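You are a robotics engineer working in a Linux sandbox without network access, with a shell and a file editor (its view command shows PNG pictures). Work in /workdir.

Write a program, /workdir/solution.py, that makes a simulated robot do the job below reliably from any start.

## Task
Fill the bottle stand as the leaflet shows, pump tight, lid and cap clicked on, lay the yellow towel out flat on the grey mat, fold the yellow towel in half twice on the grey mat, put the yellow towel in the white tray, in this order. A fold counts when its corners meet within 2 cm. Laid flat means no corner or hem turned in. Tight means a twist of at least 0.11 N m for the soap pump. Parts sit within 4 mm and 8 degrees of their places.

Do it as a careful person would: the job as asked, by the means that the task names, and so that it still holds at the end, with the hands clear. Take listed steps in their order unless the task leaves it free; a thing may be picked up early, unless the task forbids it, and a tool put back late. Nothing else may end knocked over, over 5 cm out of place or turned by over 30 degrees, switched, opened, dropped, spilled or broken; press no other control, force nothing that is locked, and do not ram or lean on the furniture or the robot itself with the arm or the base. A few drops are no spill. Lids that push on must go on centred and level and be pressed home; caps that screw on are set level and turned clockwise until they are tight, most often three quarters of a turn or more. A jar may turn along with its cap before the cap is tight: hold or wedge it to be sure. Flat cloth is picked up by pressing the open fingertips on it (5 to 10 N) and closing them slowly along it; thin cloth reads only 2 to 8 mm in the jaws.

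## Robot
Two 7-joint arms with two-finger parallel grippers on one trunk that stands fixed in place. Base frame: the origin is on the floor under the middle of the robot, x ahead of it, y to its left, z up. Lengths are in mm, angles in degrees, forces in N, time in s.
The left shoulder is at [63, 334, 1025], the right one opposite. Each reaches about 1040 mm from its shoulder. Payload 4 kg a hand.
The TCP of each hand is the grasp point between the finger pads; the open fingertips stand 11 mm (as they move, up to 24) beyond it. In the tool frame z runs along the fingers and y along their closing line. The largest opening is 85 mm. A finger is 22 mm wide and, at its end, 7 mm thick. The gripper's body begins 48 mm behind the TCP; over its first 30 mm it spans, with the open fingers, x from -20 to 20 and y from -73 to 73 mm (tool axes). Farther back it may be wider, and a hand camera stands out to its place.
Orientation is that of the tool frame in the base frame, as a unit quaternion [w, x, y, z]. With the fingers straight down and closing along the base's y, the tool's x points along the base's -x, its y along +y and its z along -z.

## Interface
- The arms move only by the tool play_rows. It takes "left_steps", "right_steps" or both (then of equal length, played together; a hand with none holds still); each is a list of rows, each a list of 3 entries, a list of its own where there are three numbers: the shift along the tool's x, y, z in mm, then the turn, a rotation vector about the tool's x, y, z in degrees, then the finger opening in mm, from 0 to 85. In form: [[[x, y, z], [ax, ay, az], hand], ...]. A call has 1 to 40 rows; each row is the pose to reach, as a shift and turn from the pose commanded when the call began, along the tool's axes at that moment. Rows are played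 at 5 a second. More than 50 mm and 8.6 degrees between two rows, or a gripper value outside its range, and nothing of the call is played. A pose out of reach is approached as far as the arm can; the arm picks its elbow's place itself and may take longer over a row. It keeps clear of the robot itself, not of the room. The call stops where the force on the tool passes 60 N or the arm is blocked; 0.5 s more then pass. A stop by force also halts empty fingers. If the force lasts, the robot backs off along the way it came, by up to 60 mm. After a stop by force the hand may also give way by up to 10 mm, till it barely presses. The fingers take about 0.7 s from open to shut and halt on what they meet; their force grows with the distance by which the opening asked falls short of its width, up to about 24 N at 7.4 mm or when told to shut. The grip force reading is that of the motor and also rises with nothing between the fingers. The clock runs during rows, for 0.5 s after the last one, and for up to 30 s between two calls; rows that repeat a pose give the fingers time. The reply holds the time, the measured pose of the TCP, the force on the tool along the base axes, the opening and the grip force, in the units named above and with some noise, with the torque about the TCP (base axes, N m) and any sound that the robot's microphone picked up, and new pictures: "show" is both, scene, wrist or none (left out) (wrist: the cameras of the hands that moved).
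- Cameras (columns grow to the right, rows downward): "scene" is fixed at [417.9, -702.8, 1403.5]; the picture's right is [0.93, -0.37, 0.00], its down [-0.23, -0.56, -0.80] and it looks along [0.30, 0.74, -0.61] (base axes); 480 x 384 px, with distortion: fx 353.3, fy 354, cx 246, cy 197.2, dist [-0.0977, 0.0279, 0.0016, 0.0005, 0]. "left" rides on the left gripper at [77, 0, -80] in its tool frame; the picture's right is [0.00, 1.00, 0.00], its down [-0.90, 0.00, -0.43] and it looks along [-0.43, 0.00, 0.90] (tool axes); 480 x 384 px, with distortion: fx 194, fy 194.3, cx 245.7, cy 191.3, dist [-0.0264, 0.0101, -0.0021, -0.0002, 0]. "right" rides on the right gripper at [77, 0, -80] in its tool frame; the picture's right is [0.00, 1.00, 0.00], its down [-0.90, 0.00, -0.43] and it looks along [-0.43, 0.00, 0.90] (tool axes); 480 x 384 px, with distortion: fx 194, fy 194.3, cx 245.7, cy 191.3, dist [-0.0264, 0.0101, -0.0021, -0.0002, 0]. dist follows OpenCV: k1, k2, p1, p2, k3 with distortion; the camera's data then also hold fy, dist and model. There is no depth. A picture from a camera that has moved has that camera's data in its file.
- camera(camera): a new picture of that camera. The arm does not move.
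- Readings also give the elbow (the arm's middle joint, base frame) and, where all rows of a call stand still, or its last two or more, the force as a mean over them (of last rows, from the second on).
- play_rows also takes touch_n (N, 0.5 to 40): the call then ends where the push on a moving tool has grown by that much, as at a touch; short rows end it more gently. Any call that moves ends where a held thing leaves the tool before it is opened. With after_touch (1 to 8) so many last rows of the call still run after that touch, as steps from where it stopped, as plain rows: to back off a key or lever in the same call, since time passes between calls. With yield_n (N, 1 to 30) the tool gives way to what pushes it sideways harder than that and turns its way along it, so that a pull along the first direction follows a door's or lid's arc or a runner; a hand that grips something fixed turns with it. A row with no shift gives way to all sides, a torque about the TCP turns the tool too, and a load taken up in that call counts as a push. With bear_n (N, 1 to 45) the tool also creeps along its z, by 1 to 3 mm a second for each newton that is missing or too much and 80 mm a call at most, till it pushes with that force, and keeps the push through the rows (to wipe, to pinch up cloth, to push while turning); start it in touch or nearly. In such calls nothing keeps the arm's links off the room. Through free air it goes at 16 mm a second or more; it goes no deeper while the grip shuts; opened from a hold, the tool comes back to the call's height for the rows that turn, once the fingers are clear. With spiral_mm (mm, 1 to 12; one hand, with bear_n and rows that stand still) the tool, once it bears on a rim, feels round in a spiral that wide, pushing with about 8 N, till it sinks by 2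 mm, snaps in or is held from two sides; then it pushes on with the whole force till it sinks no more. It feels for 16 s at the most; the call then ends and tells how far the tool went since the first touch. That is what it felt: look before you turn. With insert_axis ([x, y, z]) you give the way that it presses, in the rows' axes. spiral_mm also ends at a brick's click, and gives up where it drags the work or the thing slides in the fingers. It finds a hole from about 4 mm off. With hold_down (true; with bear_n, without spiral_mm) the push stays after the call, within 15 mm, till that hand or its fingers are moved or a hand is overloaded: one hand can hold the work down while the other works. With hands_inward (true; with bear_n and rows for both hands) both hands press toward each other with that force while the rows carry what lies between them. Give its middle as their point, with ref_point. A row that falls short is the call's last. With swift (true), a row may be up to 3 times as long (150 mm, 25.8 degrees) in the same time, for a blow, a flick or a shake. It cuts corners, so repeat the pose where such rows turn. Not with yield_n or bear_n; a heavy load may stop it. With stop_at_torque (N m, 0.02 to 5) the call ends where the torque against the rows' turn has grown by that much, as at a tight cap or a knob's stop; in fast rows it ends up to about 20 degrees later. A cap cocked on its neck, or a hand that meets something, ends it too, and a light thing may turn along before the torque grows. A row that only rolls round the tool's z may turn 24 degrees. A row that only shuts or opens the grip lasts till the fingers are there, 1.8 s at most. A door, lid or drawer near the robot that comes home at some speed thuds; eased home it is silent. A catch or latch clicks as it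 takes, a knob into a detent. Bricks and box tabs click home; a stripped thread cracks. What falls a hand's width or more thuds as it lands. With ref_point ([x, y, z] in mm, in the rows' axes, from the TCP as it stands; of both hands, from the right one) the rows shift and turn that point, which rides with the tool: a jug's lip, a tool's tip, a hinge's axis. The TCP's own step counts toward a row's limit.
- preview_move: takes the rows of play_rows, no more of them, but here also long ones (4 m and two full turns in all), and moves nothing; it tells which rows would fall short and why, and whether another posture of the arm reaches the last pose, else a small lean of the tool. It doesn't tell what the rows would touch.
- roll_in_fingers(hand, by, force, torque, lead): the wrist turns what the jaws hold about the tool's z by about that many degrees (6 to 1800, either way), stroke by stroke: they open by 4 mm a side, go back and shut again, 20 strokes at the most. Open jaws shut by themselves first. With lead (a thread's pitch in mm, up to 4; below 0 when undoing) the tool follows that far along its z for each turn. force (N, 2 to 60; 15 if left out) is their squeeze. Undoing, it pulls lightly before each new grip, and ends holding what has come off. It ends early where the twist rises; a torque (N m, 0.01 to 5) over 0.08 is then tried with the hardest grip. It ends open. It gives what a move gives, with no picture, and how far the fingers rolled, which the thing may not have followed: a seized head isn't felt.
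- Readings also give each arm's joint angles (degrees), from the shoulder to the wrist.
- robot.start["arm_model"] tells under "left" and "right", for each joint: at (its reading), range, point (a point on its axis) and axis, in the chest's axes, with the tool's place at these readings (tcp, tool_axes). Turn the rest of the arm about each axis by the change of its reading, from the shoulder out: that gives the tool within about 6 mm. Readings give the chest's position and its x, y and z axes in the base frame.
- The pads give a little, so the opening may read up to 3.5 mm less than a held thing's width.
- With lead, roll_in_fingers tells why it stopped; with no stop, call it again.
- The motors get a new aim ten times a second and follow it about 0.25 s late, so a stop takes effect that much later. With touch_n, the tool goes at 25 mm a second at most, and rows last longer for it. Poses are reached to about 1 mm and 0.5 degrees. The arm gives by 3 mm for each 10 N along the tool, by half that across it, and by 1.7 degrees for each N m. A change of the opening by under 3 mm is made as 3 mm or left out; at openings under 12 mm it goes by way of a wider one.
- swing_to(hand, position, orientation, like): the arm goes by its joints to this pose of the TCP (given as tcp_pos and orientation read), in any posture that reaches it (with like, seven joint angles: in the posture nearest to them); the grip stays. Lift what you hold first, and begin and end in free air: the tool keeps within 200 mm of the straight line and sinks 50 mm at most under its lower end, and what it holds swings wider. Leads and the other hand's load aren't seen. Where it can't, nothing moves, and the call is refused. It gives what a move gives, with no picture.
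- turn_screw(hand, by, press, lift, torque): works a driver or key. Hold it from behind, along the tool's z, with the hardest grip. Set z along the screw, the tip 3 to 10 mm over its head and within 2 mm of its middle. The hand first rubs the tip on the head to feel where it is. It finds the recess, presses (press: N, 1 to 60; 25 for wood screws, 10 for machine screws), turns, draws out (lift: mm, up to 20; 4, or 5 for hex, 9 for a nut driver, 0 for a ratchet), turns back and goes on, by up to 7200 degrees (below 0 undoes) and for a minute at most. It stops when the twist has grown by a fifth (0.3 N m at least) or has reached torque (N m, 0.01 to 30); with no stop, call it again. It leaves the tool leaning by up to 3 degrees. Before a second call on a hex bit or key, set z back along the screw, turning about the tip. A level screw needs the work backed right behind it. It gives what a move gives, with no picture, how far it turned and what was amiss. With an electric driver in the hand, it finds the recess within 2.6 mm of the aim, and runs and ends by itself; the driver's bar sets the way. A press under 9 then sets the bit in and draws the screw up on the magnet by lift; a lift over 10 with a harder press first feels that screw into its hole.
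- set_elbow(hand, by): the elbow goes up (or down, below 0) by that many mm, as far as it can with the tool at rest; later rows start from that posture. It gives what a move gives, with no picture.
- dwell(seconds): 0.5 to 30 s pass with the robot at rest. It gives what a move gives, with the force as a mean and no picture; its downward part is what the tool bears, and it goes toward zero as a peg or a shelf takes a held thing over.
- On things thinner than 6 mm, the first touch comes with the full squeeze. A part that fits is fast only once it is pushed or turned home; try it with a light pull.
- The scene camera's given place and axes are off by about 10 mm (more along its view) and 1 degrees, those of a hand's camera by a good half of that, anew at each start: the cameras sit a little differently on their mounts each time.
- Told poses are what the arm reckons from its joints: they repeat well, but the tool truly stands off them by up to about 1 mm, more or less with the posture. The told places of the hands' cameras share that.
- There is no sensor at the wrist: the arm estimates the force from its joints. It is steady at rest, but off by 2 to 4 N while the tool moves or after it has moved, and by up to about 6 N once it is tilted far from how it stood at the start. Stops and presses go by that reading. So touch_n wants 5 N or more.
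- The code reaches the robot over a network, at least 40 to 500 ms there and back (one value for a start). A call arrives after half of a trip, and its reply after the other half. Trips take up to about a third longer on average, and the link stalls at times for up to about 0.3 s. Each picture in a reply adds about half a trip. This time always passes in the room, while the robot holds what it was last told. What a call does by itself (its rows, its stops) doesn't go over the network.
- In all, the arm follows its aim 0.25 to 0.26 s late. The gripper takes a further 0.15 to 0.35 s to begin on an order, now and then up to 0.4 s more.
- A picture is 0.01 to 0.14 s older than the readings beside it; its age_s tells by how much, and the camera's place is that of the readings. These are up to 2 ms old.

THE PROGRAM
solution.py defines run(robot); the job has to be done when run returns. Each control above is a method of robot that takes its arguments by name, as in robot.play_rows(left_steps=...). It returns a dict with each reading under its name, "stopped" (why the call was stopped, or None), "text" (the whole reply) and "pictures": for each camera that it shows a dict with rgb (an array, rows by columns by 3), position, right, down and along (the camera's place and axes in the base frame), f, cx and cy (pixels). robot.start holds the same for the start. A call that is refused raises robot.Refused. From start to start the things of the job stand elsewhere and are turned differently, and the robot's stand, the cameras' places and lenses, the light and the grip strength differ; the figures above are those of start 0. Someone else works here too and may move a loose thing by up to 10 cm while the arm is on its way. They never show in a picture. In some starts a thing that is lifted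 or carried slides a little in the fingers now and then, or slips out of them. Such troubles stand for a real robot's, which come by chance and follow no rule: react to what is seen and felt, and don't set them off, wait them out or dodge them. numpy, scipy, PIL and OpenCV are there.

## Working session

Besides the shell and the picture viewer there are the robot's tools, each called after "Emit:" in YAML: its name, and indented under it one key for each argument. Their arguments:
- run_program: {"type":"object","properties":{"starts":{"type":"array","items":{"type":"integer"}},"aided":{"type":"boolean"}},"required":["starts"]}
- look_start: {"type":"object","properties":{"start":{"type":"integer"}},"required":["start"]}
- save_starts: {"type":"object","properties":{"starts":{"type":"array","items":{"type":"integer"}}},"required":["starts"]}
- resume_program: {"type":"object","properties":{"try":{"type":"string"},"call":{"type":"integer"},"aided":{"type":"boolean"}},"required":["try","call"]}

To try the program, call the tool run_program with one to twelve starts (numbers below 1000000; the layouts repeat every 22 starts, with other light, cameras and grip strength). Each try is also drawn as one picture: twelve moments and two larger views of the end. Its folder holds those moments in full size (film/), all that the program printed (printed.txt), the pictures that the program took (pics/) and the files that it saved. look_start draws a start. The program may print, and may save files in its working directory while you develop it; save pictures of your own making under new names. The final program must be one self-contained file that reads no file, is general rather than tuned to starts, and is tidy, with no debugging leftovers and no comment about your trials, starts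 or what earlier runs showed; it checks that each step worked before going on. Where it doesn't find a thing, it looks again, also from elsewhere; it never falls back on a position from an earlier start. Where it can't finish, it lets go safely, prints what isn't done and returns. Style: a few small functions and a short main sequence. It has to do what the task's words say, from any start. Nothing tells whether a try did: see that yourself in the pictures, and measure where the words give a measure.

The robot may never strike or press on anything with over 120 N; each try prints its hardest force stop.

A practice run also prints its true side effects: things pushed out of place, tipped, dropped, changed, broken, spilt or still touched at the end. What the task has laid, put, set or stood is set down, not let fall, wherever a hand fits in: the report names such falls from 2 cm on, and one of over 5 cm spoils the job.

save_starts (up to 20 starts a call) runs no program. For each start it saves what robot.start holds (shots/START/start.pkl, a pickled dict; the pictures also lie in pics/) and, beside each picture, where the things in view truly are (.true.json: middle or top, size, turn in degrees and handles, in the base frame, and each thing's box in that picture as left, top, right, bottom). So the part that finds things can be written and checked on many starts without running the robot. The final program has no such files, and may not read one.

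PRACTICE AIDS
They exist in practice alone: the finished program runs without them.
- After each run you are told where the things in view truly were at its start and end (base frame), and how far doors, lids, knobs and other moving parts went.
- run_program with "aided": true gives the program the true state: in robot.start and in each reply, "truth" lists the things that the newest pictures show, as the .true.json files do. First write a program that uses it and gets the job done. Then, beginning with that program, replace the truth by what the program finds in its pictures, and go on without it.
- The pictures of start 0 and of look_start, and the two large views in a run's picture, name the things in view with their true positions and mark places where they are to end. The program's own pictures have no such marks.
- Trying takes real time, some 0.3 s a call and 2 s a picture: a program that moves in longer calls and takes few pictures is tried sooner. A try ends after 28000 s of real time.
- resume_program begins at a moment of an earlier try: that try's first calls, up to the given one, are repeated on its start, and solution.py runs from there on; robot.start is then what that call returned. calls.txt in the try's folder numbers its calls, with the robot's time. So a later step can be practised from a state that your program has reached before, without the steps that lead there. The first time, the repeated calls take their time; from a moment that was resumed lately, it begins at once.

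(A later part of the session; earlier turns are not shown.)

```bash
cd /workdir; cat dev/m_geometry.py dev/m_motion.py
```

```text
from functools import lru_cache
from itertools import product

import cv2
import numpy as np
from scipy import ndimage
from scipy.optimize import least_squares
from scipy.spatial import ConvexHull
from scipy.spatial.transform import Rotation

UP = np.array([0.0, 0.0, 1.0])


class Trouble(Exception):
    """A step did not work."""


# ---------------------------------------------------------------- geometry

def norm(v):
    return np.linalg.norm(v, axis=-1)


def unit(v):
    v = np.asarray(v, float)
    return v / np.maximum(norm(v), 1e-9)[..., None]


def cross(a, b):
    return np.array([a[1] * b[2] - a[2] * b[1], a[2] * b[0] - a[0] * b[2], a[0] * b[1] - a[1] * b[0]])


def wrap(angle, period=360.0):
    return (angle + period / 2) % period - period / 2


def angle_between(a, b):
    return np.degrees(np.arctan2(norm(cross(a, b)), a @ b))


def heading(v):
    return np.degrees(np.arctan2(v[1], v[0]))


def toward(azimuth):
    return np.array([np.cos(np.radians(azimuth)), np.sin(np.radians(azimuth)), 0.0])


def at_height(p, z):
    return np.array([p[0], p[1], z], float)


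def level(v):
    """The direction of a vector seen from above."""
    return unit(at_height(v, 0))


def turn(vector):
    """Rotation matrix of a rotation vector in degrees."""
    return cv2.Rodrigues(np.radians(np.asarray(vector, float)))[0]


def turn_of(R):
    return np.degrees(Rotation.from_matrix(R).as_rotvec())


def swing_between(a, b):
    """The smallest rotation that takes one direction to another."""
    return turn(unit(cross(a, b)) * angle_between(a, b))


def lean(azimuth, tilt):
    """The rotation that swings fingers from straight down toward the azimuth."""
    return turn(-tilt * toward(azimuth + 90))


def aim(azimuth, tilt=0.0):
    """Tool axes: camera side toward the azimuth, fingers leaning that way from straight down."""
    return lean(azimuth, tilt) @ turn(azimuth * UP) @ np.diag([1.0, -1.0, -1.0])


def blend(first, second, share):
    return first @ turn(turn_of(first.T @ second) * share)


def chain(corners, count):
    """Points spread along each leg of a broken line."""
    corners = np.asarray(corners, float)
    return np.concatenate([np.linspace(a, b, count) for a, b in zip(corners[:-1], corners[1:])])


def block(xs, ys, zs):
    """The corners of a box."""
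    return np.array(list(product(xs, ys, zs)), float)


def drum(*rings, step=15):
    """Points on rings about the z axis, each given as radius and height."""
    return np.array([radius * toward(a) + z * UP for radius, z in rings for a in range(0, 360, step)])


class Solid:
    """A convex body and the test for its colour."""

    def __init__(self, points, colour=None):
        self.points, self.colour = points, colour
        faces = np.unique(ConvexHull(points).equations.round(3), axis=0)
        self.normals, self.offsets = faces[:, :3], faces[:, 3]

    def gap(self, points):
        return (points @ self.normals.T + self.offsets).max(-1)

    def meets(self, eye, points, margin):
        """Which of the lines from the eye to the points pass through it."""
        rate = (points - eye) @ self.normals.T
        share = (margin - self.normals @ eye - self.offsets) / np.where(abs(rate) > 1e-9, rate, 1e-9)
        return np.where(rate < 0, share, 0).max(-1) < np.where(rate >= 0, share, 1).min(-1, initial=1)


class Body:
    """Solids with a place and axes. Things stand along their z and face their x."""

    def __init__(self, solids, p=None, R=np.eye(3)):
        self.solids, self.p, self.R = solids, p, R

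    def at(self, x, y, z=0.0):
        return self.place(np.stack(np.broadcast_arrays(x, y, z), -1))

    def place(self, points):
        return self.p + points @ self.R.T

    def local(self, points):
        return (points - self.p) @ self.R

    def moved(self, p, R):
        return Body(self.solids, p, R)

    def points(self):
        return self.place(np.concatenate([solid.points for solid in self.solids]))

    def gap(self, points):
        return min(solid.gap(self.local(points)).min() for solid in self.solids)

    def hides(self, eye, points, margin=2.0):
        return np.any([solid.meets(self.local(eye), self.local(points), margin) for solid in self.solids], 0)

    def grid(self, reach, pitch):
        """Points of a square map: rows run along x, columns along y."""
        ticks = np.arange(-reach, reach + pitch / 2, pitch)
        return self.at(ticks[:, None], ticks[None, :])


def frame(origin, azimuth):
    """Level axes at a point."""
    return Body([], np.array(origin, float), turn(azimuth * UP))


# ---------------------------------------------------------------- arms

UPPER_ARM, FOREARM, WRIST = 420.8, 314.4, 309.5


def tip_length(opening):
    """How far the fingertips stand beyond the TCP."""
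    return np.sqrt(57.15 ** 2 - (opening / 2 - 5.5) ** 2) - 32.6


@lru_cache(None)
def finger_shape(opening):
    """Points on the outside of one finger and of its knuckle, in tool axes."""
    y, tip, shut = opening / 2, tip_length(opening), 1 - opening / 85
    finger = chain([(11, y, tip - 40), (11, y, tip), (11, y + 7, tip), (11, y + 13, tip - 40)], 5)
    knuckle = chain([(19, 0, -48), (19, 12, -48), (19, y + 2, tip - 44), (11, y + 13, tip - 37), (14, y + 33, tip - 48),
                     (14, 73 - 8 * shut, 24 * shut - 87), (20, 38, -95)], 4)
    return [np.concatenate([part * (x, 1, 1) for x in (-1, 0, 1)]) for part in (finger, knuckle)]


@lru_cache(None)
def hand_shape(opening):
    """Points on the outside of the gripper and its camera, in tool axes."""
    parts = [part * (1, side, 1) for part in finger_shape(opening) for side in (-1, 1)]
    for spans in (((-55, -30), (-18, 18), (-115, -78)), ((60, 97), (-20, 20), (-115, -80)), ((35, 80), (-45, 45), (-160, -130))):
        parts.append(block(*(np.linspace(*span, 4) for span in spans)))
    return np.concatenate([*parts, drum((38, -78), (42, -120), (46, -170), (46, -220), step=30)])


@lru_cache(None)
def finger_solids(opening):
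    return [Solid(part * (1, side, 1)) for part in finger_shape(opening) for side in (-1, 1)]


def hand_points(p, R, opening):
    return p + hand_shape(round(opening)) @ R.T


class Hand:
    """One arm: the pose it was last told, what it reads and what it can reach."""

    def __init__(self, rig, name):
        self.rig, self.name = rig, name
        start = rig.reply
        model = start["arm_model"][name]
        self.shoulder = start["chest position"] + np.array(model["point"][1]) @ start["chest axes"]
        self.base_sign = np.sign(model["axis"][0][2])
        self.roll_sign = np.sign(np.dot(model["axis"][6], model["tool_axes"][2]))
        self.opening = min(85.0, self.read("width"))
        self.p, self.R = self.pose()
        picture = start["pictures"][name]
        self.camera = (picture["position"] - self.p) @ self.R
        self.camera_axes = self.R.T @ np.array([picture[axis] for axis in ("right", "down", "along")]).T
        self.mount, self.gain = np.zeros(6), np.ones(3)
        outward = 15 * np.sign(self.shoulder[1])
        self.rest = self.shoulder + 400 * toward(outward) + 10 * UP, aim(outward, 10)

    def read(self, what):
        return np.array(self.rig.reply[f"{self.name}_{what}"], float)[()]

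    def pose(self):
        return self.read("tcp_pos"), Rotation.from_quat(np.roll(self.read("orientation"), -1)).as_matrix()

    def bearing(self, point):
        return heading(point - self.shoulder)

    def posture(self, p, R):
        """Stretch, wrist bend, roll of the last joint, roll of forearm plus tool, and the elbow at its highest."""
        wrist = p - WRIST * R[:, 2]
        stretch = norm(wrist - self.shoulder)
        line = (wrist - self.shoulder) / stretch
        along = min(UPPER_ARM, (stretch ** 2 + UPPER_ARM ** 2 - FOREARM ** 2) / (2 * stretch))
        side = unit([-line[1], line[0], 0])
        elbow = self.shoulder + along * line + np.sqrt(UPPER_ARM ** 2 - along ** 2) * unit(UP - line[2] * line)
        fore = unit(wrist - elbow)
        hinge = cross(fore, R[:, 2])
        hinge = hinge * np.sign(hinge @ side) + 0.15 * side
        carried = swing_between(fore, R[:, 2]) @ side
        last, whole = (np.degrees(np.arctan2(-v @ R[:, 0], -v @ R[:, 1])) for v in (hinge, carried))
        return stretch, angle_between(fore, R[:, 2]), last, whole, elbow

    def ease(self, p, R, least_bend=0.0):
        """Room to the nearest limit of the arm: 1 is comfortable, under 0 out of reach."""
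        stretch, bend, last, whole, _ = self.posture(p, R)
        return min((731 - stretch) / 40, (stretch - 300) / 40, (114 - bend) / 15, 1 + (bend - least_bend) / 20,
                   (170 - max(abs(last), abs(whole))) / 30, 1.0)

    def within_reach(self, p, R):
        """The axes, leant away from the shoulder as far as a stretched arm needs."""
        for tilt in range(0, 60, 2):
            leant = lean(self.bearing(p), tilt) @ R
            if norm(p - WRIST * leant[:, 2] - self.shoulder) < 724:
                break
        return leant

    def spine(self, p, R):
        """Points along the middle of arm, gripper and camera."""
        elbow = self.posture(p, R)[4]
        return np.r_[chain([self.shoulder, elbow, p - WRIST * R[:, 2], p - 40 * R[:, 2]], 8), [p + R @ (60, 0, -110)]]

    def line(self, start, end):
        """The straight way between two poses, rolling the way round that the last joint allows, and its turn."""
        (p0, R0), (p1, R1) = start[:2], end[:2]
        tip = turn_of(swing_between(R0[:, 2], R1[:, 2]))
        roll = turn_of((turn(tip) @ R0).T @ R1)[2]

        def at(share):
            return p0 + (p1 - p0) * share, turn(tip * share) @ R0 @ turn(roll * share * UP)

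        if abs(roll) + norm(tip) > 20:
            rolls = [self.posture(*at(share))[3] for share in np.linspace(0, 1, 9)]
            roll -= 360 * np.round(np.unwrap(rolls, period=360)[-1] / 360)
        return at, np.hypot(roll, norm(tip))


class Rig:
    """The robot, with its newest readings and moves in the base frame."""

    def __init__(self, robot):
        self.robot, self.reply = robot, robot.start
        self.hands = self.left, self.right = Hand(self, "left"), Hand(self, "right")

    def other(self, hand):
        return self.right if hand is self.left else self.left

    def call(self, hand, control, **arguments):
        """Uses a control that moves one arm by itself."""
        self.reply = getattr(self.robot, control)(hand=hand.name, **arguments)
        hand.p, hand.R = hand.pose()

    def play(self, tracks, **options):
        """Plays {hand: [(place, axes, opening), ...]}; tells why it stopped, or None."""
        for first in range(0, len(next(iter(tracks.values()))), 40):
            rows = {h.name + "_steps": [[((p - h.p) @ h.R).tolist(), turn_of(h.R.T @ R).tolist(), float(g)]
                                        for p, R, g in track[first:first + 40]] for h, track in tracks.items()}
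            self.reply = self.robot.play_rows(**rows, **options)
            stop = self.reply["stopped"] or ("out of reach" if "short by" in self.reply["text"] else None)
            for hand, track in tracks.items():
                hand.p, hand.R, hand.opening = track[first:first + 40][-1]
                if stop or "bear_n" in options:
                    hand.p, hand.R = hand.pose()
            if stop:
                return stop
        return None

    def tracks(self, ways, step, swing):
        """Rows through {hand: [(place, axes, opening), ...]}; None keeps a value."""
        tracks = {hand: [(hand.p, hand.R, hand.opening)] for hand in ways}
        for goals in zip(*ways.values()):
            legs, count = {}, 1
            for hand, goal in zip(ways, goals):
                last = tracks[hand][-1]
                goal = [old if new is None else new for new, old in zip(goal, last)]
                at, turned = hand.line(last, goal)
                legs[hand] = at, goal[2]
                count = max(count, int(np.ceil(max(norm(goal[0] - last[0]) / step, turned / swing))))
            for hand, (at, opening) in legs.items():
                tracks[hand] += [(*at(k / count), opening) for k in range(1, count + 1)]
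        return {hand: track[1:] for hand, track in tracks.items()}

    def follow(self, ways, step=40.0, swing=7.0, **options):
        """Moves through way points; any stop is trouble."""
        stop = self.play(self.tracks(ways, step, swing), **options)
        if stop:
            raise Trouble(f"a move stopped: {stop}")

    def go(self, hand, p=None, R=None, opening=None, **options):
        self.follow({hand: [(p, R, opening)]}, **options)

    def travel(self, goals, height, swift=True):
        """Takes {hand: (place, axes, opening)} there through free air at a safe height, and lets the arms settle."""
        ways = {}
        for hand, (p, R, opening) in goals.items():
            rise, over = at_height(hand.p, max(hand.p[2], height)), at_height(p, max(p[2], height))
            ways[hand] = [(rise, hand.R, None), (over, R, opening), (p, R, None), (p, R, None)]
        tracks = {hand: [(p, hand.within_reach(p, R), g) for p, R, g in track[:-2]] + track[-2:]
                  for hand, track in self.tracks(ways, *((75.0, 15.0) if swift else (30.0, 6.0))).items()}
        stop = self.play(tracks, swift=swift)
        if stop:
            raise Trouble(f"a move stopped: {stop}")

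    def feel(self, hand, p, force=6.0):
        """Goes toward a place till the tool touches something; tells how far short it stopped."""
        stop = self.play(self.tracks({hand: [(p, None, None)]}, 5.0, 7.0), touch_n=force)
        if stop and "as much as was asked" not in stop:
            raise Trouble(f"a move stopped: {stop}")
        return norm(hand.pose()[0] - p)

    def press(self, hand, force, rows=4, **options):
        """Bears straight down; tells the reply's text."""
        self.play({hand: [(hand.p, hand.R, hand.opening)] * rows}, bear_n=force, insert_axis=(-UP @ hand.R).tolist(), **options)
        return self.reply["text"]

    def swing(self, hand, p, R):
        """Goes to a pose by the joints, ending with the elbow up."""
        _, bend, last, _, elbow = hand.posture(p, R)
        upper, wrist = elbow - hand.shoulder, p - WRIST * R[:, 2]
        like = [hand.base_sign * heading(upper), angle_between(upper, UP), 0, angle_between(upper, wrist - elbow),
                0, bend, hand.roll_sign * last]
        self.call(hand, "swing_to", position=np.asarray(p, float).tolist(), like=np.array(like).tolist(),
                  orientation=np.roll(Rotation.from_matrix(R).as_quat(), 1).tolist())
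```

```bash
cd /workdir; cat dev/m_view.py dev/m_things.py
```

```text
# ---------------------------------------------------------------- pictures

def colour(hues=(0, 360), chromas=(0, 9), greens=(0, 999)):
    """A test for pixels, by hue and chroma of red and blue against green, and by the green itself."""
    def test(rgb):
        red, green, blue = np.moveaxis(rgb + 4.0, -1, 0)
        x, y = np.log(red / green), np.log(blue / green)
        chroma = np.hypot(x, y)
        return (((np.degrees(np.arctan2(y, x)) - hues[0]) % 360 <= hues[1] - hues[0])
                & (chroma >= chromas[0]) & (chroma < chromas[1]) & (green > greens[0]) & (green < greens[1]))
    return test


TEAL = colour((155, 205), (0.19, 0.6), (40, 999))
GREY = colour(chromas=(0, 0.2), greens=(0, 150))
PINK = colour((-15, 40), (0.2, 9), (45, 999))
GREEN = colour((205, 265), (0.2, 9), (45, 999))
BLUE = colour((115, 160), (0.22, 9), (30, 999))
WOOD = colour((285, 320), (0.3, 9), (45, 999))
WHITE = colour(chromas=(0, 0.17), greens=(115, 999))
STEEL = colour(chromas=(0, 0.2), greens=(60, 999))
DARK = colour(greens=(0, 64))
MAT_GREY = np.array([88.0, 90.0, 95.0])


class View:
    """A picture, with the place and lens of its camera and the fingers that stand in it."""

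    def __init__(self, picture, hand=None):
        self.rgb = (picture["rgb"] * (hand.gain if hand else 1.0)).astype(np.float32)
        self.told = np.array(picture["position"], float), np.array([picture[k] for k in ("right", "down", "along")], float).T
        self.focus = np.array([picture["f"], picture["fy"]])
        self.centre = np.array([picture["cx"], picture["cy"]])
        self.dist = np.array(picture["dist"], float)
        self.fingers = hand and Body(finger_solids(int(np.clip(hand.read("width"), 0, 85))), *hand.pose())
        self.mounted(hand.mount if hand else np.zeros(6))

    def mounted(self, mount):
        """Corrects the camera's place by a shift and a turn in its own axes."""
        position, axes = self.told
        self.position, self.axes = position + axes @ mount[:3], axes @ turn(mount[3:])
        return self

    def project(self, points):
        local = (points - self.position) @ self.axes
        x, y = np.moveaxis(np.clip(local[..., :2] / np.maximum(local[..., 2:], 1.0), -1.6, 1.6), -1, 0)
        k1, k2, p1, p2, k3 = self.dist
        r2 = x * x + y * y
        radial = 1 + r2 * (k1 + r2 * (k2 + r2 * k3))
        return self.centre + self.focus * np.stack([x * radial + 2 * p1 * x * y + p2 * (r2 + 2 * x * x),
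                                                    y * radial + 2 * p2 * x * y + p1 * (r2 + 2 * y * y)], -1)

    def inside(self, pixels):
        return ((pixels > 1) & (pixels < np.array(self.rgb.shape[1::-1]) - 2)).all(-1)

    def shows(self, points, others=()):
        """Which points lie in the picture, hidden neither by the fingers nor by other bodies."""
        shown = self.inside(self.project(points))
        for body in filter(None, [self.fingers, *others]):
            shown &= ~body.hides(self.position, points)
        return shown

    def read(self, pixels):
        return np.stack([ndimage.map_coordinates(self.rgb[..., c], [pixels[..., 1], pixels[..., 0]], order=1, mode="nearest")
                         for c in range(3)], -1)

    def colours(self, points):
        return self.read(self.project(points))

    @lru_cache(64)
    def mask(self, test):
        """The picture as 1 where it has a colour, 0 where it has not, and NaN on the fingers and at its border."""
        mask = test(self.rgb).astype(np.float32)
        for solid in self.fingers.solids if self.fingers else []:
            hull = cv2.convexHull(self.project(self.fingers.place(solid.points)).astype(np.int32))
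            cv2.fillConvexPoly(mask, hull, float("nan"))
        return mask

    def votes(self, grid, test):
        """The mask on a map of points."""
        coarse = self.project(grid[::4, ::4]).astype(np.float32)
        rows, columns = np.indices(grid.shape[:2], np.float32) / 4
        pixels = cv2.remap(coarse, columns, rows, cv2.INTER_LINEAR, borderMode=cv2.BORDER_REPLICATE)
        return cv2.remap(self.mask(test), pixels, None, cv2.INTER_NEAREST, borderValue=float("nan"))


def agreed(views, grid, test):
    """The share of the views that see a colour at each point of a map."""
    votes = np.array([view.votes(grid, test) for view in views])
    return (votes > 0).sum(0, np.float32) / np.maximum(np.isfinite(votes).sum(0, np.float32), min(2, len(views)))


def outline(body, solid, view, others):
    """Points of a solid, in its own axes, that the view should see on the body's outline, and their tangents."""
    pixels = view.project(body.place(solid.points))
    ring = cv2.convexHull(pixels.astype(np.float32), returnPoints=False)[:, 0]
    ring = np.r_[ring, ring[0]]
    run = np.r_[0, np.cumsum(norm(np.diff(pixels[ring], axis=0)))]
    ticks = np.linspace(0, run[-1], int(np.clip(run[-1] / 2.5, 8, 120)), endpoint=False) + 1
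    points, ahead = (np.stack([np.interp(ticks + shift, run, c) for c in solid.points[ring].T], -1) for shift in (0, 0.3))
    eye = body.local(view.position)
    keep = view.shows(body.place(points), others)
    for other in body.solids:
        if other is not solid:
            keep &= ~other.meets(eye, 2 * points - eye if other.colour is solid.colour else points, 0.7)
    return points[keep], unit(ahead - points)[keep]


def find_edges(view, points, tangents, reach, test):
    """Near each point of an outline, the pixel where the inner colour ends, the outward direction, and whether it does."""
    pixels = view.project(points)
    along = unit(view.project(points + 0.1 * tangents) - pixels)
    outward = np.stack([along[:, 1], -along[:, 0]], -1)
    offsets = np.arange(-reach - 2.5, reach + 2.75, 0.5)
    profile = sum(view.read(pixels[:, None] + offsets[:, None] * outward[:, None] + shift * along[:, None])
                  for shift in (-1, 0, 1)) / 3
    like = test(profile)
    steps = norm(profile[:, 6:-2] - profile[:, 2:-6])
    ends = like[:, 1:-7] & ~like[:, 8:]
    peaks = ends[:, 1:-1] & (steps[:, 1:-1] >= np.maximum(steps[:, :-2], steps[:, 2:]))
    best = (peaks * steps[:, 1:-1] / (1 + (offsets[5:-5] / reach) ** 2)).argmax(1)
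    before, peak, after = (steps[np.arange(len(best)), best + k] for k in range(3))
    offset = offsets[best + 5] + 0.25 * (after - before) / np.maximum(2 * peak - before - after, 1e-6)
    return pixels + offset[:, None] * outward, outward, peaks.any(1)


def fit(body, views, spread, others=(), reaches=(6, 3, 2)):
    """Moves a body till its outline lies on edges; tells how much of it does, and the error of the camera's mount.

    The spread tells how far it may be off: shift and turn in the base frame, then, if wanted, those of the mount.
    """
    spread, values = np.array(spread, float), np.zeros(len(spread))
    p, R = body.p, body.R

    def pose(values):
        body.p, body.R = p + values[:3], turn(values[3:6]) @ R
        for view in views if len(values) > 6 else []:
            view.mounted(values[6:])

    def gaps(values):
        pose(values)
        return np.concatenate([[]] + [((view.project(body.place(points[good])) - pixels[good]) * outward[good]).sum(1)
                                      for view, points, pixels, outward, good in edges])

    for reach in reaches:
        edges = []
        for view, solid in product(views, body.solids):
            points, tangents = outline(body, solid, view, others)
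            if len(points):
                edges.append((view, points, *find_edges(view, body.place(points), tangents @ body.R.T, reach, solid.colour)))
        values = least_squares(lambda v: np.r_[gaps(v), v / spread], values, loss="cauchy", f_scale=max(0.5, reach / 4),
                               x_scale=spread, max_nfev=8).x
    return (abs(gaps(values)) < 1).sum() / max(20, sum(len(points) for _, points, *_ in edges)), values[6:]


def photograph(hand):
    return View(hand.rig.robot.camera(camera=hand.name)["pictures"][hand.name], hand)


def sight(hand, target, eye, floor):
    """A pose above the floor that has the camera at the eye, or as near to it as the arm allows, and the target in view."""
    bearing, best = hand.bearing(eye), (75, None)
    for pull in range(0, 300, 30):
        place = eye + pull * toward(bearing) * np.sign(450 - norm((eye - hand.shoulder)[:2]))
        for azimuth, tilt in product(bearing + np.arange(-135, 136, 15), range(-10, 55, 6)):
            R = aim(azimuth, tilt)
            p = place - R @ hand.camera
            p[2] += max(0, floor - hand_points(p, R, 85)[:, 2].min())
            right, down, ahead = unit(target - p - R @ hand.camera) @ R @ hand.camera_axes
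            cost = (pull / 5 + np.degrees(np.hypot(0.6 * np.arctan2(right, ahead), np.arctan2(down, ahead) + 0.35))
                    + 0.1 * abs(wrap(azimuth - heading(target - eye))) + 0.1 * (p[2] + R[2] @ hand.camera - eye[2]))
            if cost < best[0] and down < 0.1 and hand.ease(p, R) > 0.25:
                best = cost, (p, R)
        if best[0] < pull / 5 + 6:
            break
    if best[1] is None:
        raise Trouble("no pose to look from")
    return best[1]


def look(hand, target, azimuth, aside, above, floor):
    """A view of the target that looks toward the azimuth from that far aside and above."""
    p, R = sight(hand, target, target - aside * toward(azimuth) + above * UP, floor)
    hand.rig.travel({hand: (p, R, 85)}, floor + 20)
    return photograph(hand)


# ---------------------------------------------------------------- finding things

TABLE_GUESS, MAT_SIZE, MAT_THICKNESS = 740.0, 380.0, 4.0
HEADROOM = 155.0


class Thing(Body):
    """A body with a name. Grips are heights on its axis, each with the depth in the fingers and the width there."""

    def __init__(self, name, solids, grips=(), label=None, sides=None):
        super().__init__([Solid(*solid) for solid in solids])
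        self.name, self.grips, self.label, self.sides = name, grips, label, sides

    def upright(self):
        return self.R[2, 2] > 0.9

    def rests(self, floor, lying=False):
        """The ways in which it may rest on a floor, as axes and height."""
        turns = range(0, 360, 10) if lying else range(0, 360 // self.sides, 6) if self.sides else [0]
        rolls = ([-105, 105] if self.sides == 1 else [0]) if lying else [0]
        ways = [turn(azimuth * UP) @ turn([0, 90 * lying, 0]) @ turn(roll * UP) for azimuth, roll in product(turns, rolls)]
        return [(R, floor - self.moved(np.zeros(3), R).points()[:, 2].min()) for R in ways]


def correlate(image, kernel):
    """Slides a centred kernel, of which only a part may be filled, over a map."""
    middle = len(kernel) // 2
    rows, columns = (slice(min(middle, used.min()), max(middle, used.max()) + 1) for used in np.nonzero(kernel))
    return cv2.filter2D(image.astype(np.float32), -1, kernel[rows, columns].astype(np.float32),
                        anchor=(middle - columns.start, middle - rows.start), borderType=cv2.BORDER_CONSTANT)


def spot(thing, views, grid, rests, others, count=4):
    """The likeliest poses of a thing, judged by its colours on a map at the heights of its solids."""
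    pitch = norm(grid[1, 0] - grid[0, 0])
    reach = pitch * np.ceil((norm(thing.moved(np.zeros(3), rests[0][0]).points()[:, :2]).max() + 4 * pitch) / pitch)
    window = frame(np.zeros(3), heading(grid[1, 0] - grid[0, 0])).grid(reach, pitch)
    maps, scores = {}, []
    for R, z in rests:
        body, score = thing.moved(z * UP, R), 0.0
        for solid in thing.solids:
            height = round(body.place(solid.points.mean(0))[2] / 3) * 3
            if (height, solid.colour) not in maps:
                maps[height, solid.colour] = agreed(views, grid * (1, 1, 0) + height * UP, solid.colour)
            local = body.local(window + height * UP)
            gap = solid.gap(local)
            inside = gap < max(0.0, gap.min() + pitch / 2)
            around = (gap < 4 * pitch) & (np.min([other.gap(local) for other in thing.solids], 0) > 2 * pitch)
            kernel = inside / inside.sum() - 0.7 * around / max(1, around.sum())
            score = score + correlate(maps[height, solid.colour], kernel) / len(thing.solids)
        scores.append(score)
    best, which, poses = np.max(scores, 0), np.argmax(scores, 0), []
    while len(poses) < count and best.max() > 0.15:
        cell = np.unravel_index(best.argmax(), best.shape)
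        R, z = rests[which[cell]]
        middle = thing.moved(at_height(grid[cell], z), R).place(thing.solids[0].points.mean(0))
        if all(other.gap(middle) > 0 for other in others):
            poses.append((at_height(grid[cell], z), R))
        best[norm(grid - grid[cell]) < 20] = 0
    return poses


def find(thing, views, grid, rests, others, spread, reaches=(8, 3, 2)):
    """Puts a thing's model where the views show it best; tells how much of its outline they show."""
    best = 0.0, None, thing.R
    for thing.p, thing.R in spot(thing, views, grid, rests, others):
        seen = fit(thing, views, spread, others, reaches)[0]
        if seen > best[0]:
            best = seen, thing.p, thing.R
        if best[0] > 0.6:
            break
    _, thing.p, thing.R = best
    return best[0]


def face_away(body, period):
    """Of the turns of a model that look alike, takes the one whose x points away from the robot."""
    body.R = turn((heading(body.p) + wrap(heading(body.R[:, 0]) - heading(body.p), period)) * UP)


def find_mat(rig):
    """The grey mat, roughly."""
    half = MAT_SIZE / 2
    mat = Thing("grey mat", [(block((-half, half), (-half, half), (-MAT_THICKNESS, 0)), GREY)], sides=4)
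    views = [View(picture, getattr(rig, name, None)) for name, picture in rig.robot.start["pictures"].items()]
    for hand, side in product(rig.hands, (0, 50, -50)):
        grid = frame((600, 0, 0), 0).grid(1000, 8.0)
        if find(mat, views, grid, mat.rests(TABLE_GUESS), [], [20, 20, 0.01, 0.01, 0.01, 5], (14, 8)) > 0.1:
            face_away(mat, 90)
            return mat
        views.append(look(hand, at_height(hand.shoulder + 620 * toward(side), TABLE_GUESS), side, 150, 420, TABLE_GUESS + 250))
    raise Trouble("the grey mat is not to be seen")


def calibrate(hand, mat):
    """Finds how a hand's camera sits and tints, and where the mat lies, from the mat's edges and a touch on it."""
    rig, floor, bearing = hand.rig, mat.p[2] + HEADROOM, hand.bearing(mat.p)
    corner = min((mat.at(a, b) for a, b in product((-140, 140), repeat=2)), key=lambda p: norm(p - hand.shoulder))
    views = [look(hand, target, bearing + azimuth, aside, above, floor) for target, azimuth, aside, above in (
        (mat.p, 0, 110, 380), (mat.p, 45, 140, 340), (mat.p, -45, 140, 340), (corner, -100, 20, 270), (corner, 100, 20, 270))]
    hand.gain = hand.gain * MAT_GREY / np.median([view.colours(mat.grid(120, 30)) for view in views], (0, 1, 2))
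    mount = [6, 6, 6, 0.6, 0.6, 0.6]
    seen, hand.mount = fit(mat, views, [20, 20, 10, 0.01, 0.01, 3, *mount], reaches=(20, 8, 3, 2))
    if seen < 0.45:
        raise Trouble("the mat's edges are not to be seen")
    spot_on_mat = (corner + mat.p) / 2 + tip_length(0) * UP
    rig.travel({hand: (spot_on_mat + 16 * UP, aim(hand.bearing(corner)), 0)}, floor)
    rig.feel(hand, spot_on_mat - 16 * UP)
    log('TOUCH', hand.pose()[0][2] - tip_length(0), hand.read('ft_force'), mat.p)
    mat.p = at_height(mat.p, hand.pose()[0][2] - tip_length(0))
    rig.go(hand, spot_on_mat + 40 * UP)
    hand.mount = fit(mat, views, [5, 5, 0.01, 0.01, 0.01, 1, *mount], reaches=(8, 3, 2))[1]
    return views
```

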